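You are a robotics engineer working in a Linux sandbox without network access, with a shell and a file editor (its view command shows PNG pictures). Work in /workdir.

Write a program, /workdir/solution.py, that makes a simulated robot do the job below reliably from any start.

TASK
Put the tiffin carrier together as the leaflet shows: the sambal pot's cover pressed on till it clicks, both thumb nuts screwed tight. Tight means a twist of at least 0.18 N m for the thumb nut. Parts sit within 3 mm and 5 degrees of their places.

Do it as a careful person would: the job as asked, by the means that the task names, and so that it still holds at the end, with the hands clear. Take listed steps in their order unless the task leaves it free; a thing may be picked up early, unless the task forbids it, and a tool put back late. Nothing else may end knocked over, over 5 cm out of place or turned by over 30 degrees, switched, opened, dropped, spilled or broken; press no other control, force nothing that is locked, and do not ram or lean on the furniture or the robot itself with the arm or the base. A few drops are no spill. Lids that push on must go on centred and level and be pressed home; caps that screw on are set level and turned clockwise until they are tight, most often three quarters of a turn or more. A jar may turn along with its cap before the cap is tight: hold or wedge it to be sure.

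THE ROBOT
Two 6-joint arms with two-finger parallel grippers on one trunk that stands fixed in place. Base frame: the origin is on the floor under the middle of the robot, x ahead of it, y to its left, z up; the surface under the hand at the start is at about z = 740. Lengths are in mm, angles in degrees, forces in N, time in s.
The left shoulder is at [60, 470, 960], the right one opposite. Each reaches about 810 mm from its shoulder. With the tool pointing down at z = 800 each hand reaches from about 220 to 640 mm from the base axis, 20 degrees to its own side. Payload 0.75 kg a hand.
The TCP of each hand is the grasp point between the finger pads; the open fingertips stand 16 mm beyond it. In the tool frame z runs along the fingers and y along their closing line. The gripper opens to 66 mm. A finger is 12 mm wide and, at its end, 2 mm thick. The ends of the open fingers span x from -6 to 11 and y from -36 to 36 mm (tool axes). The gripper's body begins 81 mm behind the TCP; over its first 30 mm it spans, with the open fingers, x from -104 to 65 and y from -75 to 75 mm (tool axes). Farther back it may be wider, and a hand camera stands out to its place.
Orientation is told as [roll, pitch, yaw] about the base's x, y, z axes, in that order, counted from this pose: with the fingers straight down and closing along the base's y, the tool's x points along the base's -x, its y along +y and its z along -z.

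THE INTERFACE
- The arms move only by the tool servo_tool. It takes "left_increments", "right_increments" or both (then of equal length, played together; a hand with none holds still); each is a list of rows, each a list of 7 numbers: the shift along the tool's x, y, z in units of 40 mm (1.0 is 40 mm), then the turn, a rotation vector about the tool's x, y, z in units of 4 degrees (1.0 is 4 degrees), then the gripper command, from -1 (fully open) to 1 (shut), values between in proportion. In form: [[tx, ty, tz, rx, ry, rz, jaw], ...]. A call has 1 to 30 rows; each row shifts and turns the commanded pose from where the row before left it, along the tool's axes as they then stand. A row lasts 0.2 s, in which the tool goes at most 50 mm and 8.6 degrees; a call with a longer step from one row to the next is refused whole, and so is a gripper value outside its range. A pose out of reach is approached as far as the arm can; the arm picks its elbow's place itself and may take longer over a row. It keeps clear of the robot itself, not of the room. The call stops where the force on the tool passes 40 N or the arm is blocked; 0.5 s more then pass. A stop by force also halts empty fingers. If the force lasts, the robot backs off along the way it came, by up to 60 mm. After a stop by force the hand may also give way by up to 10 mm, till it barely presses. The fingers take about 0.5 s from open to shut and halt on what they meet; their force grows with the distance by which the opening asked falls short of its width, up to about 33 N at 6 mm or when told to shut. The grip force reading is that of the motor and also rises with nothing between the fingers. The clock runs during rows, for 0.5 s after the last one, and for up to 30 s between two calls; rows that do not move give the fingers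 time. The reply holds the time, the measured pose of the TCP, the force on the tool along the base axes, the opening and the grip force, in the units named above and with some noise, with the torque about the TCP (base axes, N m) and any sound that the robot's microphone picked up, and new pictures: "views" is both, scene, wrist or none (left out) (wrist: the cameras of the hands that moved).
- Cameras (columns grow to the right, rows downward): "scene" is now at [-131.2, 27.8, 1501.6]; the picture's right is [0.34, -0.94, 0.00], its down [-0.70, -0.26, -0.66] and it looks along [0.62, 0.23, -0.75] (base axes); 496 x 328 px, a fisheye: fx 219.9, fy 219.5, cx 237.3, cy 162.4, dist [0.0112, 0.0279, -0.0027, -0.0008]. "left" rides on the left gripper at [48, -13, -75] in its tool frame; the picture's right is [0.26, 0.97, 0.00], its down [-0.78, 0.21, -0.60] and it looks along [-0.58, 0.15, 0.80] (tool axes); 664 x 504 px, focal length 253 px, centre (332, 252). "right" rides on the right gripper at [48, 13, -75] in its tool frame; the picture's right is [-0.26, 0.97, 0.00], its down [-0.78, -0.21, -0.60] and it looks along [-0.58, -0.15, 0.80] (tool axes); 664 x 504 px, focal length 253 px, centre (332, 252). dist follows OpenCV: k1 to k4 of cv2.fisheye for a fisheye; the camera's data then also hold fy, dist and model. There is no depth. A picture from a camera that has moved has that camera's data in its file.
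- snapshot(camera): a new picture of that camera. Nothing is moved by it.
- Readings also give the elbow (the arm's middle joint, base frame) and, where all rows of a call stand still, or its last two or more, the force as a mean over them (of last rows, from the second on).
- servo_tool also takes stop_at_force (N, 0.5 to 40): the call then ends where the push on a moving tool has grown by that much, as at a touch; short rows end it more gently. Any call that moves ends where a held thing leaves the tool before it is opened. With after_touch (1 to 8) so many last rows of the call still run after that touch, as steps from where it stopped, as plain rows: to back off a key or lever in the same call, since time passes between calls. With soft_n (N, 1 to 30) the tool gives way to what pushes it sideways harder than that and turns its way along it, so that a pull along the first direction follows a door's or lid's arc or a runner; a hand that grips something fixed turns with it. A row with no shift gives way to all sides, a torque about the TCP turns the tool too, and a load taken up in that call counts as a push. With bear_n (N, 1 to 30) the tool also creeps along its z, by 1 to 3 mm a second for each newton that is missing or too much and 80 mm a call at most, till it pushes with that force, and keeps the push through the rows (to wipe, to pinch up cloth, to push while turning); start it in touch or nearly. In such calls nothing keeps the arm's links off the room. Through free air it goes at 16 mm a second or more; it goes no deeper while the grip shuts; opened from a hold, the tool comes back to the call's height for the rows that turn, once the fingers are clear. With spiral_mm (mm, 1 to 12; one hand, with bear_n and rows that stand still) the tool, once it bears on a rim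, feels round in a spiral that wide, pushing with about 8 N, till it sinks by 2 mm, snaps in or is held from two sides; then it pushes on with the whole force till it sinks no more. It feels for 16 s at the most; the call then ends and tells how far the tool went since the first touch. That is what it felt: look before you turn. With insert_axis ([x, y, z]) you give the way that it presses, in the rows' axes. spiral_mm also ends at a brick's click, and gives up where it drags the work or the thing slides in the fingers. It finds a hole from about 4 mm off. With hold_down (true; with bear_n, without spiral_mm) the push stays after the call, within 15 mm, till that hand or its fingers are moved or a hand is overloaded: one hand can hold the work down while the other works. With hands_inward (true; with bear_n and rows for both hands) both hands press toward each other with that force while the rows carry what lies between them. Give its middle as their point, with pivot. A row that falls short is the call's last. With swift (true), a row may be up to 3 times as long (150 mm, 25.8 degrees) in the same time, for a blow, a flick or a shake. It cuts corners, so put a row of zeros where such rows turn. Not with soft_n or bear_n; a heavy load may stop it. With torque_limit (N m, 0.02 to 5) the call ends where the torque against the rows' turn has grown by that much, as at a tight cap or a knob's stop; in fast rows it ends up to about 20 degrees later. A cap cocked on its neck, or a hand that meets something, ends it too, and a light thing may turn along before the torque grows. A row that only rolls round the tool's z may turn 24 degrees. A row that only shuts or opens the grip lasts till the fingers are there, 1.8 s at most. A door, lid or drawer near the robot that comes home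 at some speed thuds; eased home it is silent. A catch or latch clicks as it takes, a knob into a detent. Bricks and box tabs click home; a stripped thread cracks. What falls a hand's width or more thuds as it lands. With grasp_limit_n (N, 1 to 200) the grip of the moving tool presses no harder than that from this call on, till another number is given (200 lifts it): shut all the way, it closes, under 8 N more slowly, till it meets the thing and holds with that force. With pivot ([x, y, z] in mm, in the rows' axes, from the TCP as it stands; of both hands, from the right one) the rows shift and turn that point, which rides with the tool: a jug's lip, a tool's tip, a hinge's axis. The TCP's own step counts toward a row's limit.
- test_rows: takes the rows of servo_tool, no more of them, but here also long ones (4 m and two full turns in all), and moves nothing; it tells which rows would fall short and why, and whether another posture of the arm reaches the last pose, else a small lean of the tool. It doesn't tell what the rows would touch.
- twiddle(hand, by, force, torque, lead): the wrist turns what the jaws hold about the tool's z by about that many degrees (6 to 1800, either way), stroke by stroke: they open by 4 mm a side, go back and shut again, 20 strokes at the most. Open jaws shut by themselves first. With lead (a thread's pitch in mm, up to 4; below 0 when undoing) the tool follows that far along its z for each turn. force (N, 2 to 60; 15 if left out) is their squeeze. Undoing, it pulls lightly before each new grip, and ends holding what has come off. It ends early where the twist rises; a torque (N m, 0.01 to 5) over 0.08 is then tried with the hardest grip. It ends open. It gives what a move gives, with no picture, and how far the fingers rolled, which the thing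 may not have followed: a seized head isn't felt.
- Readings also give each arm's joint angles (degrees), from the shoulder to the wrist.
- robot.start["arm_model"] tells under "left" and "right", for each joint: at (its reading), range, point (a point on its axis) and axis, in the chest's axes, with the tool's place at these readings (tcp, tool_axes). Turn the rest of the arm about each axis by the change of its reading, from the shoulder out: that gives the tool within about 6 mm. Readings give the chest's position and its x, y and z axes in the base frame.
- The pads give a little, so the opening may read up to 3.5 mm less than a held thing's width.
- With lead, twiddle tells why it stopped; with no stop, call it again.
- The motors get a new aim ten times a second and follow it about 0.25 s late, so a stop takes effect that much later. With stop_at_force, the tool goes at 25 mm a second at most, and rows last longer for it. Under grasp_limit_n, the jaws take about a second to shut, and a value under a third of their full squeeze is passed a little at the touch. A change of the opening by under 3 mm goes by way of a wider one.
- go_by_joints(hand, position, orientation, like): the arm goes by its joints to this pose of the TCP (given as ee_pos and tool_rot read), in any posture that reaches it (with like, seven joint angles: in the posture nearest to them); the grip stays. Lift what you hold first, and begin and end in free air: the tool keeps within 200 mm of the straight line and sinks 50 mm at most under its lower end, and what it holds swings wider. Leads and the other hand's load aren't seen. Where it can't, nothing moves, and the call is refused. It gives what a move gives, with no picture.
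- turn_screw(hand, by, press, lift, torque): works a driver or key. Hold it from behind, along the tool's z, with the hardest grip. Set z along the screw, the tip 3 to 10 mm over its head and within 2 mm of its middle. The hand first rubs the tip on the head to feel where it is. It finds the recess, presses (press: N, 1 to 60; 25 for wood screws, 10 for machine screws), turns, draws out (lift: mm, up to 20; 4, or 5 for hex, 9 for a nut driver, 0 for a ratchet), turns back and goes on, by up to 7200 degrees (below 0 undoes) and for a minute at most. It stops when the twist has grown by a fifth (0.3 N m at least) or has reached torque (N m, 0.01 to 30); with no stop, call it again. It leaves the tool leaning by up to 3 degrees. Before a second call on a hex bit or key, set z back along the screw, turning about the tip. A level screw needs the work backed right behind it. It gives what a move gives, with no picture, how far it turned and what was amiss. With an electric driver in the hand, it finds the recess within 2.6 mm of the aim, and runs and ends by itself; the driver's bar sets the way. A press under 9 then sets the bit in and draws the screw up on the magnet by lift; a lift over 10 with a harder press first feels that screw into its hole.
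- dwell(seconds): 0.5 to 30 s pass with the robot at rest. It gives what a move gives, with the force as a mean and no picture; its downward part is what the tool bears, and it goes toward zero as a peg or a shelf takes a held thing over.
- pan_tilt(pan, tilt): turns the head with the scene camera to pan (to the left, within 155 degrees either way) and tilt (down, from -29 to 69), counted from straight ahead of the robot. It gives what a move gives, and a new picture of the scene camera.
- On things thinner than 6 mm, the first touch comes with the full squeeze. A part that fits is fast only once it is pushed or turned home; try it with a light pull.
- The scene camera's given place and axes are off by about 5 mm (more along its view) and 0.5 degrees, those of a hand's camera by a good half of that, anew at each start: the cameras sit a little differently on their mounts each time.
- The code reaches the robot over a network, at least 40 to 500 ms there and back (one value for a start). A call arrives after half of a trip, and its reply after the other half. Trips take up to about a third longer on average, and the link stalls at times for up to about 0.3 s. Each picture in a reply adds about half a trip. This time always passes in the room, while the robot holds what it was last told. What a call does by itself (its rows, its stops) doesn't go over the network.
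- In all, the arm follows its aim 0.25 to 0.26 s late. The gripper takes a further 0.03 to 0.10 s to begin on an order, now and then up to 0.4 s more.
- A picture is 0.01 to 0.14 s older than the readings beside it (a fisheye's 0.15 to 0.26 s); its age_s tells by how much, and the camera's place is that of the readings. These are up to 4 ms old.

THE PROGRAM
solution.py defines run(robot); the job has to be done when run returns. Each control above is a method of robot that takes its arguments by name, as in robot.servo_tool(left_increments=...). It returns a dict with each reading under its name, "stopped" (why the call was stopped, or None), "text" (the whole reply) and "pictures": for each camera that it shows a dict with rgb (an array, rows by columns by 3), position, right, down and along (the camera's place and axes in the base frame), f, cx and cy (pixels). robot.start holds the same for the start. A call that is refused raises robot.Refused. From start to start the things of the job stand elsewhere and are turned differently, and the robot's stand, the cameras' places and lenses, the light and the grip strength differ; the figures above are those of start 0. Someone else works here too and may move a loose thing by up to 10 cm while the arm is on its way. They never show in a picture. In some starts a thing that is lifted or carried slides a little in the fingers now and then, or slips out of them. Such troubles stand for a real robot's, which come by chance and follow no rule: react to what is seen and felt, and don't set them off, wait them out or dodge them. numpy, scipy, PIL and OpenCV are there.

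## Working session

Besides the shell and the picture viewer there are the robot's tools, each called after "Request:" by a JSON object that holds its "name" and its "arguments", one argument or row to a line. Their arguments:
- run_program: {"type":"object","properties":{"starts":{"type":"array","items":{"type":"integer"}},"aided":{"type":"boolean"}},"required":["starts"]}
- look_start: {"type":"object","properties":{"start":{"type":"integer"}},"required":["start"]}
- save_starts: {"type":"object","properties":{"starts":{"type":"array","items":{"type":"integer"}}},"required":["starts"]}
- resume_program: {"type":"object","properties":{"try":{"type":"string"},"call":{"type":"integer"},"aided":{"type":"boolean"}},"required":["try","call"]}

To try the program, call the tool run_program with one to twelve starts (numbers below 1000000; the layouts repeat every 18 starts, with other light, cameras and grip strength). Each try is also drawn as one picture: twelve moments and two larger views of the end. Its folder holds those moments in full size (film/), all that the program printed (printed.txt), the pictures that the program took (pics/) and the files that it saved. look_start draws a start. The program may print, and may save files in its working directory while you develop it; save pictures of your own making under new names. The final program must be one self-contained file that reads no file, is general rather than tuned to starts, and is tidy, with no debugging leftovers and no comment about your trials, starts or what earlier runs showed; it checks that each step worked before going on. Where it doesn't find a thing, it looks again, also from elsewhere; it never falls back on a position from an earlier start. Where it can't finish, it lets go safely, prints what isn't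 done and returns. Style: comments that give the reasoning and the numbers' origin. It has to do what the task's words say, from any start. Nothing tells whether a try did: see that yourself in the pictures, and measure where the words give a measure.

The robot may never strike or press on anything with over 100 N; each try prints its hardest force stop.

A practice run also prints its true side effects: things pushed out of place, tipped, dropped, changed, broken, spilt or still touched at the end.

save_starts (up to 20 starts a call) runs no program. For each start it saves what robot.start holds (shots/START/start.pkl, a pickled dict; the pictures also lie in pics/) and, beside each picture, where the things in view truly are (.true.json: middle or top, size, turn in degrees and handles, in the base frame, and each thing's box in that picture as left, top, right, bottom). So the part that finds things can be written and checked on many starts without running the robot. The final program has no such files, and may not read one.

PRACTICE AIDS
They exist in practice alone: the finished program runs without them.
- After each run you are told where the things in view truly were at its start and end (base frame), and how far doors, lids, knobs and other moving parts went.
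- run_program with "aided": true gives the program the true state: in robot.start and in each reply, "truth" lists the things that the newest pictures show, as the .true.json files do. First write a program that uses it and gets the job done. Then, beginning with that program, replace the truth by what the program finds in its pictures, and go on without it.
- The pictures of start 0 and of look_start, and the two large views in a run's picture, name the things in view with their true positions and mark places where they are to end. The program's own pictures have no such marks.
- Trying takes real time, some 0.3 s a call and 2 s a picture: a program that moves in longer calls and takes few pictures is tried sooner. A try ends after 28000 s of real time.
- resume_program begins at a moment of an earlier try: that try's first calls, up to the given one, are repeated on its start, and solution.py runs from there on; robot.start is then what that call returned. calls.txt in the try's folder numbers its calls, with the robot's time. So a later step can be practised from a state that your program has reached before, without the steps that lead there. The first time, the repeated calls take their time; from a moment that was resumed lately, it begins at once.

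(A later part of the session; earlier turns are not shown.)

```bash
cd /workdir; cat src/70_handling.py
```

```text
# ----------------------------------------------------------------------------
# Taking hold of things and setting them down
# ----------------------------------------------------------------------------

PAD = np.array([4.0, 0, 9])   # the middle of the fingertips' pads, in tool axes
HOVER = 70   # mm above a grasp: the thing is in the camera's view, the fingers are clear of it
FOOT = np.array([(1, 0, 0), (-1, 0, 0), (0, 0.5, 0)])   # times a thing's radius: points that tell how it stands


class Grasp:
    """A way to hold a thing: the pads close on `point` (its axes) along the thing's y
    turned by `angle`.  The hand may roll about the thing's x and lean about the closing
    line; its fingertips stay above `lowest`.  `cost` tells how much less safe a hold it is."""

    def __init__(self, point, width, opening, angle=0, lean=0, roll=0, lowest=0, cost=0, pad=PAD):
        self.width, self.opening, self.cost = width, opening, cost + abs(lean) / 12 + abs(roll) / 10
        self.point = np.array(point, float)
        self.letting = max(width + 8, opening - 6)   # the opening on letting go: a finger that rubs would lift the thing
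        T = shift(*point) @ about(2, angle) @ about(0, roll) @ about(1, lean) @ DOWN @ shift(*-np.array(pad))
        tips = apply(T, list(itertools.product((-2, 10), (opening / 2, -opening / 2), [16])))[:, 2].min()
        self.tool = shift(z=max(lowest - tips, 0)) @ T


LEANS = (0, 15, -15, 30, -30, 42, -42)
OUTWARD, FLIPS = (0, 15, 30, 42), ((0, 1), (180, -1))   # a hand that is turned round leans the other way
# A tier is pinched at its wall, half way between the eyes, so that the hand passes between the rods.
TIER_GRASPS = [Grasp(apply(about(2, off), (0, 53.4, 36)), 2.2, 26, off + flip, lean, cost=abs(off) / 20)
               for off in (0, 12, -12, 22, -22, 32, -32) for flip in (0, 180) for lean in LEANS[:5]]
GRASPS = {
    SLOTTED_TIER: TIER_GRASPS, PLAIN_TIER: TIER_GRASPS, SEATED_TIER: TIER_GRASPS,
    FRAME: [Grasp((ROD_X, 0, 110), 6, 36, angle, lean, cost=2 * abs(np.cos(np.radians(angle))))
            for angle in range(0, 360, 30) for lean in (*LEANS, 55, -55)],
    DIVIDER: [Grasp((x, 0, 26), 3, 22, 0, lean, cost=abs(x) / 25) for x in (0, 16, -16, 24, -24, 32, -32) for lean in LEANS],
    POT: [Grasp((0, 0, 24), 44, opening, 0, lean) for lean in LEANS for opening in (64, 53)],
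    COVER: [Grasp((0, 0, 5), 50, opening, 0, lean, lowest=2.5) for lean in LEANS for opening in (OPEN, 59)],
    # A nut is held on the wrist's axis, so that it can be turned.
    NUT: [Grasp((0, 0, 11), 25, opening, 0, lean, lowest=6, pad=(0, 0, 9)) for lean in LEANS for opening in (46, 35)],
    LID: [Grasp((0, 0, 18), 20, 42, angle, lean, lowest=12) for angle in range(0, 180, 20) for lean in LEANS],
    HANDLE: [Grasp((x, 0, 40), 17.6, 40, 0, lean, roll, cost=abs(x) / 7)
             for x in (0, 16, -16) for lean in LEANS for roll in (0, 20, -20, 40, -40)],
    # What has fallen over is taken toward one end and leaning outward, which leaves room for the other hand.
    # The divider is then only 3 mm high, so the fingertips go right down to the floor.
    FALLEN[HANDLE]: [Grasp(apply(FALLEN[HANDLE].rest, (16 * end, 0, 42)), 17.6, 29, flip, lean * end * way, roll, lowest=1)
                     for end, (flip, way), lean, roll in itertools.product((1, -1), FLIPS, OUTWARD, (0, 14, -14, 28, -28))],
    FALLEN[DIVIDER]: [Grasp((38 * end, 0, 0), 36.6, 48, flip, lean * end * way, lowest=-2)
                      for end, (flip, way), lean in itertools.product((1, -1), FLIPS, OUTWARD)],
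}


def best_hold(arm, kind, T, grasp, lift, clearance, shut=None):
    """Of a thing's twin poses, the one at which this grasp has most room, down at the
    thing and `lift` mm above it; and a mark for that room, below 0 if there is too little.
    `shut` is the clearance of the fingers once they have closed."""
    best, most = None, -1
    for twin in twins(kind, T):
        tool = twin @ grasp.tool
        ends = [arm.reach(tool, 2), arm.reach(shift(z=lift) @ tool, 2)]
        if ends[0] is None or ends[1] is None:
            continue
        spare = np.min([np.minimum(q - JOINT_RANGE[:, 0], JOINT_RANGE[:, 1] - q) for q in ends])
        gap = min(clearance.of_hand(shift(z=up) @ tool) for up in (0, 25, 60) if up <= lift)
        gap = min(gap, shut.of_hand(tool)) if shut else gap
        mark = min(gap, 9) + min(spare, 20) / 4 + min(np.cos(np.radians(ends[0][5])), 0)
        if gap > 2.5 and mark > most and clearance.of_forearm(ends[0]) > 5:
            best, most = twin, mark
    return best, most


def shut_on(room, arm, width):
    """No tray's rim may be pinched with a thing.  A tray is placed to within 5 mm, so the fingers are taken 2 mm farther in."""
    return Clearance(arm, max(width - 4, 0), room.furniture())


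def choose_grasp(room, thing, start, goal, lift, arms, grasps=None):
    """The arm and the grasp that do best both where the thing is and at its goal."""
    best, most, shapes = None, -np.inf, room.shapes(thing)
    for arm in arms:
        at_start = functools.cache(lambda opening: Clearance(arm, opening, [*shapes, (thing.kind, start)]))
        at_goal = functools.cache(lambda opening: Clearance(arm, opening, shapes))
        shut = shut_on(room, arm, GRASPS[thing.kind][0].width)
        for grasp in grasps or GRASPS[thing.kind]:
            first = best_hold(arm, thing.kind, start, grasp, HOVER, at_start(grasp.opening), shut)[1]
            if first >= 0 and first - grasp.cost > most:
                second = best_hold(arm, thing.kind, goal, grasp, lift, at_goal(grasp.letting))[1]
                mark = (min(first, second) + (first + second) / 2) / 2 - grasp.cost - room.failures * room.rng.random()
                if second >= 0 and mark > most:
                    best, most = (arm, grasp), mark
    return best


def hold_at(room, arm, thing, T, grasp, lift):
    """The twin of T at which the grasp fits best."""
    if thing.holder:
        clearances = [Clearance(arm, grasp.letting, room.shapes(thing))]
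    else:
        clearances = [Clearance(arm, grasp.opening, room.shapes()), shut_on(room, arm, grasp.width)]
    twin, _ = best_hold(arm, thing.kind, T, grasp, lift, *clearances)
    if twin is None:
        raise Trouble(f"the {arm.side} hand has no room at the {thing.name}")
    return twin


def to_clear_rods(room, thing):
    """How far a thing has to rise till it is free of the carrier's rods; 0 if it is not near them."""
    if room.frame in (None, thing):
        return 0
    points = apply(inverse(room.frame.pose) @ thing.pose, thing.kind.points)
    near = np.hypot(np.abs(points[:, 0]) - ROD_X, points[:, 1]) < 14
    return np.max(ROD_TOP + 15 - points[near, 2], initial=0)


def seize(arm, thing, grasp):
    """Shuts the fingers on a thing, and so takes it over if the other hand has it."""
    arm.set_opening(0)
    log('   width', arm.width, arm.reply[arm.side + '_finger_force'])
    # The pads give by up to 3.5 mm; a wider reading means that something else is caught too.
    if not max(grasp.width - 4.5, grasp.width / 3) < arm.width < grasp.width + 1.5:
        raise Trouble(f"the fingers closed to {arm.width:.0f} mm on the {thing.name}")
    if thing.holder:
        thing.holder.let_go()
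    arm.held, arm.grasp, arm.grip, thing.holder = thing, grasp, inverse(arm.tcp) @ thing.pose, arm


def pick(room, arm, thing, grasp):
    """Looks at the thing from above, takes it, lifts it off and sees that it has come along."""
    arm.set_opening(OPEN)
    room.renew(thing, *room.footing(thing.kind, hold_at(room, arm, thing, thing.pose, grasp, HOVER), 2, 1.5))
    room.travel(arm, arm.reach(shift(z=HOVER) @ thing.pose @ grasp.tool))
    room.measure(thing, [], FOOT * thing.kind.radius, 3, [arm.other])
    tool = thing.pose @ grasp.tool
    room.make_way(arm, HOVER, 0)
    arm.set_opening(grasp.opening)
    # The fingertips stop just over the thing to take aim, and to see that it is still there.
    above = shift(z=min(thing.kind.height - grasp.point[2], 25) + 16) @ tool
    arm.steer(above, PAD)
    arm.settle(above, PAD, within=1.2, height=4)
    if not room.look(arm, [thing]):
        room.measure(thing, [], FOOT * thing.kind.radius, 3, [arm.other])
        room.make_way(arm, HOVER, HOVER)
    tool = thing.pose @ grasp.tool
    arm.steer(tool, PAD, touching=True)
    arm.settle(tool, PAD, within=1.2, height=1.5, touching=True)
    miss = arm.miss(tool, PAD)
    log('pick', thing.name, arm.side, 'miss', miss * [1, 1, 1, 57, 57, 57], np.round(arm.q))
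    if np.linalg.norm(miss[:3]) > 4.5:
        raise Trouble(f"the {arm.side} hand did not get down round the {thing.name}")
    seize(arm, thing, grasp)
    arm.grip = shift(y=-apply(arm.grip, grasp.point)[1]) @ arm.grip   # closing centres the thing between the fingers
    if thing in room.fitted:
        room.fitted.remove(thing)
    arm.steer(shift(z=20) @ arm.tcp, pace=8, touching=True)
    arm.steer(shift(z=max(HOVER - 20, to_clear_rods(room, thing))) @ arm.tcp, touching=True)
    study(room, arm, [], FOOT * thing.kind.radius, 6, views=1)


def study(room, arm, bases, points, within, slid=2.5, views=2):
    """Measures how these points of the held thing lie to the last of `bases`.  Since it was
    last seen it may have `slid` along the pads by so many mm, and turned by as many degrees;
    a round thing has no weight to one side that would turn it much."""
    carry = adjoint(inverse(arm.grip) @ shift(*PAD))
    slide = spread((slid, slid / 2, slid), slid / 3 if arm.held.kind.period == ROUND else slid)
    room.renew(arm.held, arm.held.pose, carry * slide ** 2 @ carry.T + np.diag(CALIBRATED ** 2))
    room.measure(arm.held, bases, points, within, [arm.other], views)


def enter(arm, goal, point, depth):
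    """Takes the held thing from just above `goal`, where it first meets its partner, to so
    many mm below.  `point` (the thing's axes) is what has to be in the right place.

    The stroke is made by the shoulder alone, which moves the hand almost straight
    down and scatters least; the start is set off by the stroke's slant."""
    point, tool = apply(arm.grip, point), goal @ inverse(arm.grip)
    end = joints_for(arm.shoulder, tool)
    arm.settle(arm.tcp_at(end - arm.drop_of(6, point)), point, within=0.6, height=3)
    miss = arm.miss(tool, point)
    log('   settled', arm.miss(arm.tcp_at(end - arm.drop_of(6, point)), point) * [1, 1, 1, 57, 57, 57])
    arm.follow([arm.q + arm.drop_of(depth - miss[2], point)], pace=2, touching=True)
    log('   entered', arm.miss(tool, point) * [1, 1, 1, 57, 57, 57])


def lower(arm, goal):
    """Lets the held thing down toward its goal and 3 mm beyond, or more if the joints stick.  The arm
    yields about a mm for each newton, so it is sent no more than 15 mm ahead of where it has got to.
    Returns how high above its goal the thing has come to rest."""
    point, tool = arm.grip[:3, 3], goal @ inverse(arm.grip)
    height, stalls = -arm.miss(tool, point)[2], 0
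    while height > 0.7 and stalls < (3 if height > 2.5 else 2):
        arm.steer(shift(z=max(height - 15, -3 - 2.5 * stalls)) @ tool, point, pace=6, touching=True)
        before, height = height, -arm.miss(tool, point)[2]
        stalls = stalls + 1 if before - height < 1.5 else 0
        log('   lower', arm.miss(tool, point) * [1, 1, 1, 57, 57, 57], arm.reply[arm.side + '_wrist_force'], arm.width)
    return height


def release(arm, opening, lift):
    """Lets go without a jerk and draws the hand straight up."""
    arm.follow([arm.q], touching=True)
    arm.let_go()
    arm.set_opening(opening)
    arm.steer(shift(z=lift) @ arm.tcp, touching=True)


def carry(room, arm, T):
    """Brings the held thing to this pose."""
    q = arm.reach(T @ inverse(arm.grip))
    if q is None:
        raise Trouble(f"the {arm.side} arm cannot bring the {arm.held.name} to its place")
    room.travel(arm, q)


def set_down(room, arm, place):
    """Stands the held thing on the table or a tray."""
    thing = arm.held
    place = hold_at(room, arm, thing, place, arm.grasp, HOVER)
    carry(room, arm, shift(z=30) @ place)
    study(room, arm, [], FOOT * thing.kind.radius, 3, views=1)
    room.make_way(arm, 30, HOVER)
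    height = lower(arm, place)
    if height > 6:
        raise Trouble(f"the {thing.name} came to rest {height:.0f} mm above its place")
    release(arm, arm.grasp.letting, HOVER)
    room.renew(thing, place, standing(3, 3))
    room.measure(thing, [], FOOT * thing.kind.radius, 2.5, room.arms)


TIP = np.array([4.0, 0, 16])   # the end of the fingers, in tool axes
STAND_OFF = shift(z=-45)       # from here a hand goes in along its fingers


def reach_in(room, arm, tools, opening, clearance):
    """Brings the hand before one of these poses, where it has much room, and returns that pose."""
    choices = []
    for T in tools:
        ends = [arm.reach(T @ STAND_OFF, 4), arm.reach(T, 4)]
        if ends[0] is not None and ends[1] is not None:
            near, far = clearance.of_hand(T), min(*map(clearance.between_arms, ends), clearance.of_hand(T @ STAND_OFF))
            if near > 3 and far > 3:
                choices.append((2 * min(near, 8) + min(far, 25) - tilt(T) / 30 - np.abs(ends[0] - arm.q).sum() / 100, T, ends[0]))
    arm.set_opening(opening)
    for mark, T, q in sorted(choices, key=lambda choice: -choice[0])[:15]:
        way = route(arm, q, room.clearance(arm))
        if way:
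            log('reach_in', arm.side, 'mark %.1f tilt %.0f' % (mark, tilt(T)), T[:3, 3], np.round(q), len(choices))
            arm.go(way)
            return T
    raise Trouble(f"the {arm.side} hand has no room to reach in")


def touch_top(room, thing, leans, *under):
    """Sets two fingertips on a flat thing's top.  Returns the arm and the pose of its hand."""
    arm = min(room.arms, key=lambda arm: np.linalg.norm(thing.pose[:3, 3] - arm.shoulder))
    room.park(arm.other)
    grasp = GRASPS[thing.kind][0]
    top, opening = level(thing.pose) @ shift(0, grasp.point[1], thing.kind.height), 0.4 * grasp.width
    tools = [top @ about(2, angle) @ about(1, lean) @ DOWN @ shift(*-TIP) for angle in range(0, 360, 15) for lean in leans]
    T = reach_in(room, arm, tools, opening, Clearance(arm, opening, room.shapes(thing, *under), arm.other))
    arm.settle(shift(z=7) @ T, TIP, within=1.2, height=3)
    arm.follow([arm.q + arm.drop_of(2 - arm.miss(T, TIP)[2], TIP)], pace=3, touching=True)
    return arm, T


def slides_for(room, thing):
    """Shifts over the floor that bring a thing no nearer than 5 mm to others, unless it is so
    already: the short ones first, and of those the ones that end in the open."""
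    others = cKDTree(np.vstack([apply(T, kind.points) for kind, T in room.shapes(thing)])[:, :2])
    points = apply(thing.pose, thing.kind.points)[:, :2]
    for mm in (25, 50, 90):
        steps = [mm * about(2, angle)[:2, 0] for angle in range(0, 360, 15)]
        gaps = np.array([[others.query(points + part * step)[0].min() for part in np.linspace(0, 1, 10)] for step in steps])
        for k in np.argsort(-gaps[:, -1])[:12]:
            if gaps[k].min() >= min(gaps[k, 0] - 1, 5):
                yield shift(*steps[k])


def drag_free(room, thing):
    """A low thing may lie in a tray's corner, or too far off for upright fingers.  It is then drawn
    along by its top, with the hand sent 5 mm too low, which gives about as many newtons."""
    def is_handy(T):
        return choose_grasp(room, thing, T, T, HOVER, room.arms)
    if thing.pose[2, 3] + thing.kind.height > TRAY_FLOOR + 22 or is_handy(thing.pose):
        return
    room.renew(thing, *room.footing(thing.kind, thing.pose, 2, 1.5))
    room.measure(thing, [], FOOT * thing.kind.radius, 1.5, room.arms)
    slide = next((slide for slide in slides_for(room, thing) if is_handy(slide @ thing.pose)), None)
    if slide is None:
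        raise Trouble(f"there is no room to take hold of the {thing.name}")
    arm, T = touch_top(room, thing, (*LEANS, 55, -55))
    log('drag', thing.name, slide[:3, 3], arm.miss(T, TIP), arm.reply[arm.side + '_wrist_force'])
    arm.follow(list(arm.line(shift(z=-5) @ T, slide @ shift(z=-5) @ T, step=4)), pace=3, touching=True)
    log('   dragged', arm.miss(T, TIP), arm.reply[arm.side + '_wrist_force'])
    arm.steer(shift(z=HOVER) @ arm.tcp, touching=True)
    room.renew(thing, *room.footing(thing.kind, slide @ thing.pose, 8, 8))
    room.measure(thing, [], FOOT * thing.kind.radius, 2.5, room.arms)


def free_places(room, thing):
    """Level places for a thing, clear of the others and of the carrier's site, the best first."""
    others = cKDTree(np.vstack([apply(T, kind.points) for kind, T in room.shapes(thing)])[:, :2])
    site, places = cKDTree(apply(room.site, FRAME.points)[:, :2]), []
    plan = thing.kind.points[np.unique(np.round(thing.kind.points[:, :2] / 7), axis=0, return_index=True)[1]]
    for x, y in itertools.product(range(280, 620, 15), range(-495, 496, 15)):
        if others.query((x, y))[0] > 15:
            far = min(np.linalg.norm((x, y) - arm.shoulder[:2]) for arm in room.arms)
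            for angle in range(0, thing.kind.period, 45):
                T = shift(x, y, room.floor_at((x, y))) @ about(2, angle)
                points = apply(T, plan)[:, :2]
                gap, off = (min(tree.query(points, distance_upper_bound=most)[0].min(), most) for tree, most in ((others, 50), (site, 100)))
                if gap > 10 and off > (65 if thing.kind is NUT else 40) and points[:, 0].min() > room.front + 15:
                    places.append((np.linalg.norm(T[:3, 3] - thing.pose[:3, 3]) / 8 + max(far - 480, 0) / 2 - gap - off / 2, T))
    # Places close to one that has been tried would fail for the same reason.
    tried = []
    for _, T in sorted(places, key=lambda place: place[0]):
        if all(np.abs(apply(T, FOOT * 60) - apply(before, FOOT * 60)).max() > 35 for before in tried):
            tried.append(T)
            yield T


def set_aside(room, thing, suits=lambda T: True):
    """Moves a thing to a free place near by that `suits` what comes next."""
    drag_free(room, thing)
    for T in itertools.islice(filter(suits, free_places(room, thing)), 60):
        way = choose_grasp(room, thing, thing.pose, T, HOVER, room.arms)
        if way:
            log('aside', thing.name, T[:3, 3], way[0].side)
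            pick(room, way[0], thing, way[1])
            set_down(room, way[0], T)
            return
    raise Trouble(f"there is no place to move the {thing.name} to")


def second_grasps(room, giver, goal, lift):
    """The ways in which the other hand can take a fallen thing from this one and bring it upright to
    its goal, the best first.  Each is a grasp, and the upright pose that it is meant for in the fallen axes."""
    thing, taker, found = giver.held, giver.other, []
    in_way = np.vstack([hand_body(giver.sign, opening).points for opening in (giver.width, giver.grasp.opening)])
    at_goal = functools.cache(lambda opening: Clearance(taker, opening, room.shapes(thing)))
    for grasp in GRASPS[thing.kind.upright]:
        mark = best_hold(taker, thing.kind.upright, goal, grasp, lift, at_goal(grasp.letting))[1]
        hand = hand_body(taker.sign, grasp.opening)
        for upright in twins(thing.kind.upright, thing.kind.rest):
            tool = giver.grip @ upright @ grasp.tool
            near, far = (hand.distance(apply(inverse(T), in_way)).min() for T in (tool, tool @ STAND_OFF))
            if mark >= 0 and near > 8 and far > ELBOW_ROOM + 5:
                found.append((mark - grasp.cost + min(near, 18) / 2, grasp, upright))
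    return [way[1:] for way in sorted(found, key=lambda way: -way[0])]


def meeting(room, giver, tool):
    """Joint angles for the giver, drawn by lot, at which the other hand gets to the pose `tool` of the
    giver's axes.  The hands meet above all other things, each leaning in from its own side."""
    clearances, best, spare = {arm: Clearance(arm, OPEN, room.shapes(giver.held)) for arm in room.arms}, None, 5
    for x, y, z, yaw, lean, roll in room.rng.uniform((360, -120, 950, -60, 20, -180), (560, 120, 1040, 60, 70, 180), (3000, 6)):
        T = shift(x, y, z) @ about(2, yaw) @ about(0, -lean * giver.sign) @ about(2, roll) @ DOWN
        stops = [(arm, end @ back) for arm, end in ((giver, T), (giver.other, T @ tool)) for back in (shift(), STAND_OFF)]
        if all(arm.reach(stop, spare) is not None for arm, stop in stops):
            if all(clearances[arm](arm.reach(stop)) > 25 for arm, stop in stops):
                best, spare = giver.reach(T), spare + 2
    return best


def hand_over(room, giver, goal, lift):
    """A thing that was picked up on its side is passed to the other hand, which takes it by its top."""
    thing, taker, points = giver.held, giver.other, FOOT * giver.held.kind.radius
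    study(room, giver, [], points, 2)
    room.park(taker)
    for grasp, upright in second_grasps(room, giver, goal, lift)[:12]:
        tool = upright @ grasp.tool
        q = meeting(room, giver, giver.grip @ tool)
        if q is not None:
            break
    else:
        raise Trouble(f"the hands find no way to pass the {thing.name}")
    room.travel(giver, q)
    study(room, giver, [], points, 2, views=1)
    reach_in(room, taker, [thing.pose @ tool], grasp.opening, Clearance(taker, grasp.opening, room.shapes(thing)))
    taker.settle(thing.pose @ tool @ shift(z=-30), PAD, within=1.5)
    room.renew(thing, thing.pose, spread(2, 1))
    if not room.look(taker, [thing]):
        raise Trouble(f"the {thing.name} is not to be seen in the {giver.side} hand")
    taker.settle(thing.pose @ tool, PAD, within=1.2, height=1.5, touching=True)
    log('hand over', taker.miss(thing.pose @ tool, PAD), grasp.point, np.round(giver.q), np.round(taker.q))
    seize(taker, thing, grasp)
    thing.kind, taker.grip = thing.kind.upright, taker.grip @ upright
    giver.set_opening(giver.grasp.opening)
    giver.steer(giver.tcp @ STAND_OFF, touching=True)
    study(room, taker, [], points, 3, views=1)


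def fetch(room, thing, goal, lift, arms, grasps=None):
    """Picks a thing up with a grasp that also serves at its goal.  Where there is none,
    it is first put down elsewhere.  Returns the arm, and the twin of the goal that suits it."""
    has_fallen = thing.kind is not thing.kind.upright

    def way_from(T):
        return choose_grasp(room, thing, T, T if has_fallen else goal, lift, arms, grasps)
    drag_free(room, thing)
    if not way_from(thing.pose):
        set_aside(room, thing, way_from)
    way = way_from(thing.pose)
    if not way:
        raise Trouble(f"no hand can take the {thing.name} to its place")
    arm, grasp = way
    log('fetch', thing.name, arm.side, grasp.point, grasp.cost)
    pick(room, arm, thing, grasp)
    if has_fallen:
        hand_over(room, arm, goal, lift)
    return thing.holder, hold_at(room, thing.holder, thing, goal, thing.holder.grasp, lift)
```

```bash
cd /workdir; cat src/40_vision.py | head -320
```

```text
# ----------------------------------------------------------------------------
# Seeing: outlines are fitted to the edges in the hand cameras' pictures
# ----------------------------------------------------------------------------


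def sample(image, places):
    """The image's values at these (column, row) places, an array of three axes."""
    return cv2.remap(image, places.astype(np.float32), None, cv2.INTER_LINEAR, borderMode=cv2.BORDER_REPLICATE)


def doubled(v):
    """Directions at twice their angle: the two sides of a thin line then add up."""
    return np.stack([v[..., 0] ** 2 - v[..., 1] ** 2, 2 * v[..., 0] * v[..., 1]], -1)


ODDNESS = 0.004   # a pose five standard deviations from the guess must match a tenth better
FEWEST = 12       # a fit needs so many points of the outline: twice as many as it has unknowns


class View:
    """What a hand's camera has before it at these joint readings."""

    def __init__(self, arm, reading, arms):
        self.arm, self.reading = arm, reading
        self.slip = np.zeros(6)  # what the calibration leaves over, in camera axes
        self.screens = [(other, other.reading.copy(), hand_body(other.sign, other.width))
                        for other in arms if other is not arm]
        self.fingers = Body(fingers(arm.width))

    @property
    def camera(self):
        return self.arm.tcp_at(self.reading + self.arm.offset) @ self.arm.mount @ from_twist(self.slip)

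    def project(self, points):
        """Pixels for points in camera axes."""
        return self.arm.middle + self.arm.focal * points[..., :2] / np.maximum(points[..., 2:], 1)

    def shows(self, points, others):
        """Which points (base axes) lie in the picture, not behind a hand or one of `others`."""
        camera = self.camera
        eye, local = camera[:3, 3], apply(inverse(camera), points)
        pixels = self.project(local)
        free = (local[:, 2] > 15) & np.all((pixels > 4) & (pixels < self.arm.size - 5), axis=1)
        bodies = [(camera @ inverse(self.arm.mount), self.fingers, 0.5)]
        bodies += [(arm.tcp_at(reading + arm.offset), body, 1) for arm, reading, body in self.screens]
        rays = unit(points - eye)
        for other in others:
            # Only things near a line of sight are worth the full test.
            toward = other.pose[:3, 3] - eye
            if np.any(toward @ toward - (rays @ toward) ** 2 < other.kind.radius ** 2 + other.kind.height ** 2):
                bodies.append((other.pose, other.kind, 0.5))
        for T, body, grow in bodies:
            if free.any():
                back = inverse(T)
                free[free] = ~body.hides(apply(back, points[free]), apply(back, eye), grow)
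        return free

    def edges_of(self, kind, T, others):
        """The outline's points that can be seen with the thing at T, and their share of it."""
        eye = apply(inverse(T), self.camera[:3, 3])
        edges = kind.edges(eye)
        edges = edges[~kind.hides(edges[:, :3], eye, -0.6)]
        free = self.shows(apply(T, edges[:, :3]), others)
        return edges[free], free.sum() / max(len(free), 1)

    def trace(self, edges, seen):
        """For edge points of a thing at `seen` (camera axes): their pixels, the normals
        there, and how the pixels move with a twist of the thing in its own axes."""
        points = apply(seen, edges[:, :3])
        lens = np.zeros((len(edges), 2, 3))
        lens[:, 0, 0] = lens[:, 1, 1] = 1
        lens[:, :, 2] = -points[:, :2] / points[:, 2:]
        lens = lens @ seen[:3, :3] * (self.arm.focal / points[:, 2])[:, None, None]
        along, outward = (np.einsum("nij,nj->ni", lens, edges[:, k:k + 3]) for k in (3, 6))
        normals = unit(along)[:, ::-1] * [1, -1]
        normals *= np.where(np.sum(normals * outward, 1, keepdims=True) < 0, -1, 1)
        return self.project(points), normals, np.concatenate([lens, np.cross(edges[:, None, :3], lens)], 2)

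    def tempered(self, rows, kind, seen):
        """Sums up a fit's rows (a twist's six columns first) in six rows, and weakens them:
        blur and the model's own errors shift whole edges by some 0.1 pixels or mm,
        which no number of points averages out.  That tells most on the distance."""
        rows, eye = np.linalg.qr(rows, mode="r")[:6], inverse(seen)[:3, 3]
        bias = np.hypot(0.07, 0.1 * np.linalg.norm(eye) / self.arm.focal)
        floor = np.diag(np.r_[[0.6 * bias] * 3, [bias / kind.radius] * 3] ** 2)
        floor[:3, :3] += np.outer(eye, eye) * (bias / kind.radius) ** 2
        return np.linalg.solve(np.linalg.cholesky(np.eye(6) + rows[:, :6] @ floor @ rows[:, :6].T), rows)

    def foresee(self, thing, others):
        """The weights that a Sighting of the thing would have, with edges found to a pixel."""
        edges, _ = self.edges_of(thing.kind, thing.pose, others)
        if len(edges) < 2 * FEWEST:
            return np.zeros((6, 6))
        seen = inverse(self.camera) @ thing.pose
        _, normals, moves = self.trace(edges, seen)
        return self.tempered(np.einsum("ni,nij->nj", normals, moves), thing.kind, seen)


@functools.lru_cache(maxsize=4)
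def developed(picture):
    """The picture evenly exposed, with the shadows lifted and the grain smoothed."""
    bright = np.percentile(picture.rgb[::4, ::4].max(2), 80)
    return cv2.GaussianBlur(190 * (picture.rgb.astype(np.float32) / np.float32(bright)) ** 0.8, (0, 0), 0.7)


@functools.lru_cache(maxsize=2)
def blurred(picture):
    """The picture's edge directions at full, half, quarter and eighth size."""
    levels = [doubled(picture.slopes)]
    for _ in range(3):
        levels.append(1.5 * cv2.pyrDown(levels[-1]))
    return levels


class Picture(View):
    def __init__(self, arm, data, arms):
        super().__init__(arm, joints_for(arm.shoulder, camera_pose(data) @ inverse(arm.told_mount)), arms)
        self.rgb, self.sightings = np.asarray(data["rgb"]), []
        # The direction of each pixel's edge, toward the light side; short where it is faint.
        soft = cv2.GaussianBlur(developed(self), (0, 0), 1.0)
        both = np.stack([cv2.Sobel(soft, -1, 1, 0), cv2.Sobel(soft, -1, 0, 1)], 3) / 8
        strongest = np.take_along_axis(both, (both ** 2).sum(3).argmax(2)[:, :, None, None], 2)[:, :, 0]
        self.slopes = strongest / np.sqrt((strongest ** 2).sum(2, keepdims=True) + 2.5 ** 2)

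    def shelve(self):
        """Frees the pixels; the sightings are all that is needed later."""
        self.rgb = self.slopes = None

    def agreement(self, pixels, normals, shades, blur=0):
        """Up to 1: how well the picture's edges run with the outline's, within 2 ** blur pixels."""
        if not blur:
            cosine = np.sum(sample(self.slopes, pixels) * normals, -1)
            return np.where(cosine * shades < 0, 0, cosine ** 2)
        return np.sum(sample(blurred(self)[blur], pixels / 2 ** blur) * doubled(normals), -1).clip(-0.2, 1)

    def nearest_edges(self, pixels, normals, shades, reach):
        """How far along each normal the best edge within `reach` pixels lies, and its contrast."""
        steps = np.arange(-reach - 1, reach + 1.01, 0.5)
        line = pixels[:, None] + steps[:, None] * normals[:, None]
        profile = sum(sample(developed(self), line + k * normals[:, None, ::-1] * [1, -1]) for k in (-1, 0, 1)) / 3
        change = profile[:, 2:] - profile[:, :-2]
        contrast = np.where(shades[:, None] * change.sum(2) < 0, 0, np.linalg.norm(change, axis=2))
        left, peak, right = contrast[:, :-2], contrast[:, 1:-1], contrast[:, 2:]
        merit = np.sqrt(peak) * ((peak > left) & (peak >= right)) * np.exp(-0.5 * (steps[2:-2] / reach) ** 2)
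        best = np.arange(len(pixels)), merit.argmax(1)
        left, peak, right = left[best], peak[best], right[best]
        between = np.clip(0.5 * (left - right) / (left - 2 * peak + right - 1e-9), -1, 1)
        return steps[2:-2][best[1]] + 0.5 * between, peak * (merit[best] > 0)


def hunt(picture, kind, T, doubt, others, rng):
    """The pose within the doubt (a covariance, own axes) whose outline lies best on edges.

    A swarm of poses is bred from its best members, first on blurred edges, then on sharper ones."""
    edges, _ = picture.edges_of(kind, T, others)
    if len(edges) < FEWEST:
        return T
    edges, seen = edges[::len(edges) // 110 + 1], inverse(picture.camera) @ T
    _, normals, moves = picture.trace(edges, seen)
    slopes, belief = np.einsum("ni,nij->nj", normals, moves), np.linalg.inv(doubt)
    stiffness = slopes.T @ slopes / len(slopes)   # a twist's mean square shift of the edges
    coarsest = int(np.clip(np.log2(np.sqrt(np.sum(stiffness * doubt)) / 1.5), 0, 3))
    swarm = rng.standard_normal((600, 6)) @ np.linalg.cholesky(doubt).T * rng.uniform(0, 1.5, (600, 1))
    for blur in np.repeat(np.arange(coarsest, -1, -1), 3):
        turns = seen[:3, :3] @ Rotation.from_rotvec(swarm[:, 3:]).as_matrix()
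        pixels = picture.project(edges[:, :3] @ turns.transpose(0, 2, 1) + apply(seen, swarm[:, :3])[:, None])
        merit = picture.agreement(pixels, normals, edges[:, 9], blur).mean(1) - ODDNESS * np.sum(swarm @ belief * swarm, 1)
        best = swarm[np.argsort(-merit)[:24]]
        step = np.linalg.cholesky(np.linalg.inv(6 * stiffness / 4 ** blur + 4 * belief))
        swarm = np.vstack([best, np.repeat(best, 10, axis=0) + rng.standard_normal((240, 6)) @ step.T * rng.uniform(0.3, 2, (240, 1))])
    return T @ from_twist(best[0])


class Sighting:
    """One thing's outline fitted in one picture, beginning at the pose `start`.

    `seen` is its pose in camera axes.  A further twist of it in its own axes has
    the misfit `weights @ twist - target`, in standard deviations.  `match` is the
    share of the outline in view that lies on an edge, `share` how much is in view."""

    def __init__(self, picture, kind, start, guess, doubt, others):
        self.picture, self.pose, self.match, self.merit = picture, start, 0.0, -np.inf
        camera, belief = picture.camera, np.linalg.inv(doubt)
        for turn, reach in enumerate((2.5, 2, 1.5, 1.5)):
            if turn % 2 == 0:
                edges, self.share = picture.edges_of(kind, self.pose, others)
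            if len(edges) < FEWEST:
                return
            self.seen, away = inverse(camera) @ self.pose, to_twist(inverse(guess) @ self.pose)
            pixels, normals, moves = picture.trace(edges, self.seen)
            gaps, contrast = picture.nearest_edges(pixels, normals, edges[:, 9], reach)
            slopes, twist = np.einsum("ni,nij->nj", normals, moves), np.zeros(6)
            for k in range(4):
                # A clear edge is found to about 0.3 pixels; stray ones count for less and less.
                trust = np.clip(contrast / 12, 0, 1) * (contrast > 2.5) / 0.3 ** 2
                trust /= 1 + ((gaps - slopes @ twist) / max(0.3, reach / (2 + k))) ** 2
                twist = np.linalg.solve(slopes.T * trust @ slopes + belief, slopes.T * trust @ gaps - belief @ away)
            self.pose = self.pose @ from_twist(twist)
        aligned = picture.agreement((pixels + gaps[:, None] * normals)[None], normals, 0)[0] > 0.3
        # Close to the lens the model's own errors of 0.2 mm are more than a pixel.
        near = np.maximum(0.75, 0.25 * np.linalg.norm(moves[:, 0, :3], axis=1))
        self.hits = (np.abs(gaps - slopes @ twist) < near) & (contrast > 2.5) & aligned
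        self.match = min(self.hits.mean() / kind.plain, 1)
        self.merit = self.match - ODDNESS * (away + twist) @ belief @ (away + twist)
        rows = picture.tempered(np.c_[slopes, gaps] * np.sqrt(trust)[:, None], kind, self.seen)
        self.weights, self.target = rows[:, :6], rows[:, 6]
        self.stay, self.misfit = None, None

    @property
    def is_good(self):
        return self.match > 0.55 and self.merit > 0.45


def best_sighting(picture, kind, guess, doubt, others, rng):
    """Fits from the guess itself and from up to three hunts; a very good fit ends it early."""
    best = Sighting(picture, kind, guess, guess, doubt, others)
    for _ in range(3):
        if best.merit > 0.85 or best.share < 0.02:
            break
        found = Sighting(picture, kind, hunt(picture, kind, guess, doubt, others, rng), guess, doubt, others)
        again = np.abs(apply(found.pose, kind.points[::20]) - apply(best.pose, kind.points[::20])).max() < 1
        best = max(best, found, key=lambda sighting: sighting.merit)
        if again:
            break
    return best


# What is not known of an arm at the start: the task gives 2 to 6 degrees for the
# tool, made up by the joints' zeros, and some mm and 0.3 degrees for the camera.
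CALIBRATION_DOUBT = np.r_[1.5, 1, 1, 3, 2, 3, spread((2.5, 2.5, 3.5), 0.3)]
SLIP_DOUBT = spread(0.3, 0.1)


class Adjustment:
    """One round of least squares over each arm's joint offsets and camera mount, each
    picture's slip and each stay's pose.  It moves them all to what best explains the
    sightings, and then tells how sure they are."""

    def __init__(self, arms, pictures, stays):
        stays = [*stays, *[s.stay for picture in pictures for s in picture.sightings]]
        stays = list(dict.fromkeys(stays + [stay.base for stay in stays if stay.base]))
        self.slots, self.size = {}, 0
        for item in [*arms, *pictures, *stays]:
            self.slots[item] = self.size + np.arange(12 if item in arms else 6)
            self.size += len(self.slots[item])
        normal, pull = np.zeros((self.size, self.size)), np.zeros(self.size)

        def add(items, rows, misfit, weight):
            slot = self.slot(items)
            normal[np.ix_(slot, slot)] += rows.T @ weight @ rows
            pull[slot] -= rows.T @ weight @ misfit

        for arm in arms:
            away = np.r_[arm.offset, to_twist(inverse(arm.told_mount) @ arm.mount)]
            add([arm], np.eye(12), away, np.diag(CALIBRATION_DOUBT ** -2))
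        for stay in stays:
            # A thing may lean on a rim or a peg, so a guess that is far off loses its weight.
            away = to_twist(inverse(stay.expected) @ stay.pose)
            weight = np.linalg.inv(stay.doubt + np.diag(away ** 2) / 4)
            if stay.base:
                add([stay, stay.base], np.c_[np.eye(6), -adjoint(inverse(stay.guess))], away, weight)
            else:
                add([stay], np.eye(6), away, weight)
        for picture in pictures:
            add([picture], np.eye(6), picture.slip, np.diag(SLIP_DOUBT ** -2))
            for s, (local, slopes) in zip(picture.sightings, self.links(picture, [s.stay for s in picture.sightings])):
                misfit = s.weights @ to_twist(inverse(s.seen) @ local) - s.target
                # A sighting counts in full at first, and less if it then stays at odds with the rest.
                s.misfit = 0 if s.misfit is None else misfit @ misfit
                add([picture.arm, picture, s.stay], s.weights @ slopes, misfit, np.eye(6) / (1 + s.misfit / 25))
        self.factor = cho_factor(normal, check_finite=False)
        step = cho_solve(self.factor, pull, check_finite=False)
        for arm in arms:
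            arm.offset = arm.offset + step[self.slots[arm]][:6]
            arm.mount = arm.mount @ from_twist(step[self.slots[arm]][6:])
        for picture in pictures:
            picture.slip = picture.slip + step[self.slots[picture]]
        for stay in stays:
            stay.pose = stay.pose @ from_twist(step[self.slots[stay]])

    def slot(self, items):
        return np.concatenate([self.slots[item] for item in items])

    @staticmethod
    def links(picture, stays):
        """Each stay's pose in camera axes, and how that moves with the unknowns of arm, picture and stay."""
        arm, back = picture.arm, inverse(picture.camera)
        slopes = np.c_[adjoint(back) @ jacobian(arm.shoulder, picture.reading + arm.offset), np.eye(6), np.eye(6)]
        return [(back @ stay.pose, np.c_[-adjoint(inverse(back @ stay.pose)) @ slopes, np.eye(6)]) for stay in stays]

    def covariance(self, *items):
        slot = self.slot(items)
        return cho_solve(self.factor, 1.0 * (np.arange(self.size)[:, None] == slot), check_finite=False)[slot]

    def doubt(self, picture, stay):
        """How unsure a stay's pose is as this camera sees it."""
        _, slopes = self.links(picture, [stay])[0]
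        return slopes @ self.covariance(picture.arm, picture, stay) @ slopes.T
```

```bash
cd /workdir; cat src/60_finding.py; cat /tmp/ed.py; awk 'length>130{print FILENAME": "FNR": "$0}' /tmp/final.py
```

```text
# ----------------------------------------------------------------------------
# Finding the things
# ----------------------------------------------------------------------------

CELL = 2.5   # mm; the plan of the table has cells of this size
PLAN = np.stack(np.meshgrid(np.arange(140, 880, CELL), np.arange(-660, 660, CELL), indexing="ij"), -1)


class Plan:
    """The edges in some pictures, laid onto level planes over the table and averaged.  Only
    an edge that truly lies at a plane's height falls on the same spot from every side."""

    def __init__(self, pictures, blur):
        self.pictures, self.blur, self.layers = pictures, blur, {}

    def layer(self, z):
        if z not in self.layers:
            points = np.dstack([PLAN, np.full(PLAN.shape[:2], z)])
            total, weights = 0, 0.01
            for picture in self.pictures:
                local = apply(inverse(picture.camera), points)
                pixels = picture.project(local).astype(np.float32)
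                slopes = sample(picture.slopes, pixels)
                across = np.stack([np.sum(slopes * step, -1) for step in np.gradient(pixels, axis=(0, 1))], -1)
                shown = picture.shows(points[::4, ::4].reshape(-1, 3), []).reshape(points[::4, ::4].shape[:2])
                weight = cv2.resize(np.float32(shown), points.shape[1::-1]) * (300 / np.linalg.norm(local, axis=2)) ** 3
                total += doubled(unit(across)) * (np.sum(slopes ** 2, -1) * weight)[..., None]
                weights += weight
            self.layers[z] = cv2.GaussianBlur(np.float32(total / weights[..., None]), (0, 0), self.blur / CELL)
        return self.layers[z]

    def likely(self, kind, floor, angles):
        """Poses at which the kind's outline, as seen from above, lies on edges; the best first."""
        eye = np.array([0.01, 0.01, 1e5])
        edges = kind.edges(eye)
        edges = edges[(np.abs(edges[:, 5]) < 0.1) & ~kind.hides(edges[:, :3], eye, -0.6)]
        edges = edges[::len(edges) // 80 + 1]
        rim, (rows, columns) = int(np.abs(edges[:, :2]).sum(1).max() / CELL) + 1, PLAN.shape[:2]
        heights = np.round((floor + edges[:, 2]) / 3) * 3
        layers = {z: np.pad(self.layer(z), [(rim, rim), (rim, rim), (0, 0)]) for z in set(heights)}
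        best, turn = np.zeros((2, rows, columns), np.float32)
        for angle in angles:
            cells = np.round(apply(about(2, angle), edges[:, :3])[:, :2] / CELL).astype(int) + rim
            normals = np.float32(doubled(apply(about(2, angle + 90), edges[:, 3:6])))
            mark = sum(cv2.transform(layers[z][i:i + rows, j:j + columns], normal[None])
                       for (i, j), z, normal in zip(cells, heights, normals)) / len(edges)
            turn[mark > best], best = angle, np.maximum(best, mark)
        while best.max() > 0.08:
            cell = np.unravel_index(best.argmax(), best.shape)
            yield shift(*PLAN[cell], floor) @ about(2, float(turn[cell]))
            best[np.linalg.norm(PLAN - PLAN[cell], axis=2) < 8 + kind.radius / 4] = 0

    def front_edge(self):
        """The x of the table's edge: the nearest long line along y that is almost as clear as any.
        Whatever else may be taken for it lies on the table, so a mistake is on the safe side."""
        lines = self.layer(TABLE)[PLAN[:, 0, 0] < 340][:, np.abs(PLAN[0, :, 1]) < 420, 0]
        marks = cv2.dilate(lines, np.ones((5, 1))).mean(1)   # the table may stand a little askew
        return PLAN[np.argmax(marks > 0.8 * marks.max()) + 2, 0, 0]


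ON_A_FLOOR = (TABLE + TRAY_FLOOR) / 2
# Colours as log(red / green) and log(green / blue), taken from pictures under several lights.
TINTS = {SLOTTED_TIER: (-0.1, 0.24), PLAIN_TIER: (0.2, 0.7), SEATED_TIER: (0.24, 0.07)}
RED = 0.65   # by the first of those figures the divider and the cover lie over 0.8, all else under 0.5
# From these poses an arm sees its half of the table: x, y to its own side, z, and turns about z, y and x.
OUTLOOKS = np.array([(330, 300, 1010, 0, 0, 0), (430, 300, 1010, 0, -5, 0), (420, 430, 1000, -90, 5, 0),
                     (440, 280, 1000, -90, -12, 0), (400, 150, 1010, -50, -12, 0), (330, 110, 1010, 0, 0, -15),
                     (480, 130, 1020, 0, -15, -15)])


def look_around(room):
    """Pictures of the whole table; after the first time, from poses that differ by lot."""
    pictures, stray = [], np.array([40, 40, 15, 25, 8, 8]) * bool(room.pictures)
    for arm in room.arms:
        room.park(arm.other)
        arm.set_opening(OPEN)
        for outlook in OUTLOOKS + stray * room.rng.uniform(-1, 1, OUTLOOKS.shape):
            x, y, z, yaw, lean, roll = outlook * [1, arm.sign, 1, arm.sign, 1, arm.sign]
            q = arm.reach(shift(x, y, z) @ about(2, yaw) @ about(1, lean) @ about(0, roll) @ DOWN)
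            way = None if q is None else route(arm, q, room.clearance(arm))
            if way:
                arm.go(way)
                pictures.append(room.photograph(arm))
        room.park(arm)
    return pictures


def clearest(pictures, kind, T, others, count):
    """The pictures that show most of a thing at T, and from nearest: at least half of it from 600 mm."""
    marks = {picture: picture.edges_of(kind, T, others)[1] ** 2 / np.linalg.norm(picture.camera[:3, 3] - T[:3, 3])
             for picture in pictures}
    return [picture for picture in sorted(pictures, key=marks.get)[::-1][:count] if marks[picture] > 0.5 ** 2 / 600]


def tint(pictures, kind, T, others=()):
    """The colour of a thing's body at T, between its foot and its rim."""
    points, colours = kind.points[np.abs(kind.points[:, 2] / kind.height - 0.51) < 0.36], [np.zeros((1, 3))]
    for picture in pictures:
        front = apply(T, points[~kind.hides(points, apply(inverse(T), picture.camera[:3, 3]), -0.3)])
        front = front[picture.shows(front, others)]
        if len(front):
            colours.append(sample(picture.rgb, picture.project(apply(inverse(picture.camera), front))[None])[0])
    return np.median(-np.diff(np.log(np.vstack(colours) + 4.0)), axis=0)


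def calibrate(room, pictures):
    """The hands are read some degrees wrong, so the pictures do not agree at first.  The tiers
    and the lid are plain enough in single pictures; finding them in all others puts that right."""
    rough, finds = np.diag(spread((5, 5, 10), (3, 3, 7)) ** 2), []
    for picture in pictures:
        plan = Plan([picture], 4)
        for kind in (PLAIN_TIER, LID):
            for T in itertools.islice(plan.likely(kind, ON_A_FLOOR, range(0, 180, 10)), 2):
                sighting = best_sighting(picture, kind, T, rough, [], room.rng)
                if sighting.merit > 0.7 and sighting.share > 0.6:
                    finds.append((sighting, kind))
    for first, kind in sorted(finds, key=lambda find: -find[0].merit):
        T = first.picture.camera @ first.seen
        thing = next((thing for thing in room.things if thing.kind.outline is kind.outline and not thing.stay), None)
        if thing and all(np.linalg.norm((other.pose - T)[:2, 3]) > 80 for other in room.known()):
            room.renew(thing, shift(*T[:2, 3], ON_A_FLOOR) @ about(2, heading(T)), spread((40, 40, 2.5), (0.5, 0.5, 10)))
            first.stay = thing.stay
            first.picture.sightings.append(first)
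            room.adjust(rounds=3)
            # Pictures taken in much the same posture are wrong in the same way, so they come first.
            views = sorted(clearest(pictures, kind, thing.pose, room.known(thing), 9), key=lambda view: (
                view.arm is not first.picture.arm, np.abs(view.reading - first.picture.reading).sum()))
            if sum(room.sight(view, thing) for view in views if view is not first.picture) < 2:
                for picture in pictures:
                    picture.sightings = [s for s in picture.sightings if s.stay is not thing.stay]
                thing.stay = None
            room.adjust(rounds=3)


def find_furniture(room, plan):
    """The table's edge, the trays and the leaflet, which all stand about square to the robot; and the rack."""
    room.front = plan.front_edge()
    room.things = [thing for thing in room.things if thing.kind in GRASPS]
    for kind, name, count in ((TRAY, "tray", 2), (LEAFLET, "leaflet", 1)):
        places = []
        for T in plan.likely(kind, TABLE, np.arange(-24, 24, 1.5)):
            if all(np.linalg.norm((T - other)[:2, 3]) > 290 for other in places):
                places.append(T)
                room.things.append(Thing(name, kind))
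                room.renew(room.things[-1], T, standing(4, 1))
            if len(places) == count:
                break
    # Now it is known which floor each thing stands on.
    for thing in room.known():
        if thing.kind in GRASPS:
            thing.stay.expect(*room.footing(thing.kind, thing.pose, 40, 10))
        if thing.kind is DIVIDER:
            room.things.append(Thing("rack", RACK))
            room.renew(room.things[-1], level(thing.pose), standing(1, 1))
    room.adjust(rounds=3)


def best_place(room, plan, kind, hints, floors, suits=lambda T: True):
    """Tries an outline at the hints and at the likeliest free places on these floors.  Returns a mark
    up to 1 for how well several pictures agree on the best of them, and that pose; None if on none."""
    others = room.known()
    taken = cKDTree(np.vstack([apply(other.pose, other.kind.points) for other in others if other.kind in GRASPS] + [[0, 0, 0]]))
    angles = [0] if kind.period == ROUND else range(0, kind.period, 5)
    body = kind.points[kind.points[:, 2] > min(8, kind.height / 2)]

    def free(floor):
        places = (T for T in itertools.islice(plan.likely(kind, floor, angles), 60) if T[0, 3] > room.front - 60 and suits(T))
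        return itertools.islice((T for T in places if np.mean(taken.query(apply(T, body))[0] < 6) < 0.25), 6)

    best, most, doubt = None, 0.56, np.diag(spread((2.5, 2.5, 3), (1.5, 1.5, 3)) ** 2)
    for T in itertools.chain(hints, *map(free, floors)):
        views = clearest(plan.pictures, kind, T, others, 4)
        if kind.upright in (DIVIDER, COVER) and tint(views, kind.upright, T @ kind.rest, others)[0] < RED:
            continue
        merits = [best_sighting(view, kind, T, doubt, others, room.rng).merit for view in views]
        mark = sum(sorted(np.clip(merits, 0, 1))[-3:]) / np.clip(len(views), 2, 3)
        log('   place', T[:3, 3], 'mark %.2f' % mark, len(views))
        if mark > most:
            best, most = T, mark
        if most > 0.8:
            break
    return most, best


def search(room, plan, thing):
    """A lost thing may be on the table, on a tray or on top of the carrier, or have fallen over."""
    floors = [ON_A_FLOOR] + [top.pose[2, 3] + (9 if top.kind is LID else 4) for top in room.top() if thing.kind.radius < 60]
    log('search', thing.name)
    mark, T = best_place(room, plan, thing.kind, thing.hints, floors)
    if mark < 0.8 and thing.hints and thing.kind in FALLEN:
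        lying = best_place(room, plan, FALLEN[thing.kind], [], floors[:1])
        if lying[0] > mark:
            thing.kind, T = FALLEN[thing.kind], lying[1]
    if T is not None:
        room.renew(thing, T, spread((4, 4, 3), (1, 1, 5)))
        for picture in clearest(plan.pictures, thing.kind, T, room.known(thing), 4):
            room.sight(picture, thing)
        room.adjust(rounds=2)
        thing.stay.expect(*room.footing(thing.kind, thing.pose, 10, 10))


def find_carrier(room, plan):
    """Finds the carrier again by its uppermost big part.  It is moved by 100 mm at most;
    what looks like it from farther off is a loose tier."""
    top = (room.top() or [room.frame])[0]
    before, seat = top.pose, inverse(room.frame.pose) @ top.pose
    stays = {thing: thing.stay for thing in [room.frame, *room.fitted]}
    for thing in stays:
        thing.stay = None
    _, T = best_place(room, plan, top.kind, [before], [before[2, 3]], lambda T: np.linalg.norm((T - before)[:3, 3]) < 125)
    for thing, stay in stays.items():
        thing.stay = stay
    if T is not None:
        room.frame.stay.pose = nearest_twin(top.kind, T, before) @ inverse(seat)
        room.stir(4, 4)
        for picture in clearest(plan.pictures, top.kind, top.pose, room.known(top), 4):
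            room.sight(picture, top)


def tell_apart(tiers, pictures):
    """The tiers have one outline; the stays of those just found are dealt out by colour."""
    stays = [tier.stay for tier in tiers]
    tints = {stay: tint(clearest(pictures, PLAIN_TIER, stay.pose, [], 5), PLAIN_TIER, stay.pose) for stay in stays if stay}
    order = min(itertools.permutations(stays), key=lambda order: sum(
        np.sum((tints[stay] - TINTS[tier.kind]) ** 2) for tier, stay in zip(tiers, order) if stay))
    for tier, stay in zip(tiers, order):
        tier.stay = stay


def refine(room):
    """Close pictures with the wrist turned in many ways tell how each camera sits on its hand."""
    big = [thing for thing in room.known() if thing.kind in (*TINTS, LID)]
    for arm in room.arms:
        mark = min(big, key=lambda thing: np.linalg.norm(thing.pose[:2, 3] - (380, 220 * arm.sign)))
        choices, taken = list(itertools.islice(room.viewpoints(arm, mark.pose[:3, 3]), 40)), [arm.q]
        for _ in range(5):
            taken.append(max(choices + [arm.q], key=lambda q: min(np.linalg.norm((q - old) * [1, 1, 1, 1, 1, 0.6]) for old in taken)))
        for q in sorted(taken[1:], key=lambda q: q[5]):
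            way = route(arm, q, room.clearance(arm))
            if way:
                arm.go(way)
                room.look(arm, big)
        room.park(arm)
    log('REFINED', *['\n  %s %s' % (thing.name, truth(room, thing)) for thing in big], *['\n  %s' % np.r_[a.offset, to_twist(inverse(a.told_mount) @ a.mount)[:3]] for a in room.arms])


def survey(room):
    """Finds all things anew, and looks up to three times for any that are missing."""
    for thing in room.known(room.frame, *room.fitted):
        if thing.kind in GRASPS:
            thing.hints, thing.stay, thing.kind = [thing.pose, *thing.hints[-3:]], None, thing.kind.upright
    for again in range(3):
        lost = [thing for thing in room.things if not thing.stay]
        pictures, first = look_around(room), room.front is None
        if first:
            calibrate(room, pictures)
            if len(room.known()) < 2:
                continue
            find_furniture(room, Plan(pictures, 3))
        plan = Plan(pictures, 2.5)
        if room.frame and not again:
            find_carrier(room, plan)
        for thing in lost:
            if not thing.stay:
                search(room, plan, thing)
        tell_apart([thing for thing in lost if thing.kind in TINTS], pictures)
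        room.adjust(rounds=3)
        if first:
            refine(room)
            find_furniture(room, Plan(pictures, 3))
        for picture in pictures:
            picture.shelve()
        log('SURVEY', room.front, *['\n  %s %s' % (thing.name, truth(room, thing) if thing.stay else 'LOST') for thing in room.things])
        if len(room.known()) == len(room.things):
            return
def sub(f,a,b,n=1):
    p='/workdir/src/'+f; s=open(p).read(); assert s.count(a)==n,(f,a[:60],s.count(a)); open(p,'w').write(s.replace(a,b))
/tmp/final.py: 837:         swarm = np.vstack([best, np.repeat(best, 10, axis=0) + rng.standard_normal((240, 6)) @ step.T * rng.uniform(0.3, 2, (240, 1))])
/tmp/final.py: 1521:             taken.append(max(choices + [arm.q], key=lambda q: min(np.linalg.norm((q - old) * [1, 1, 1, 1, 1, 0.6]) for old in taken)))
/tmp/final.py: 1858:                 gap, off = (min(tree.query(points, distance_upper_bound=most)[0].min(), most) for tree, most in ((others, 50), (site, 100)))
/tmp/final.py: 1987:     return max(((min(rod_spare(room, nut.pose, T, x) for nut, x in pairs), pairs) for pairs in orders), key=lambda found: found[0])
/tmp/final.py: 2423:         pairs = [(nut, x) for nut in loose for x in rods if np.linalg.norm(apply(inverse(frame.pose), nut.pose[:3, 3]) - (x, 0, 162)) < 8]
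```

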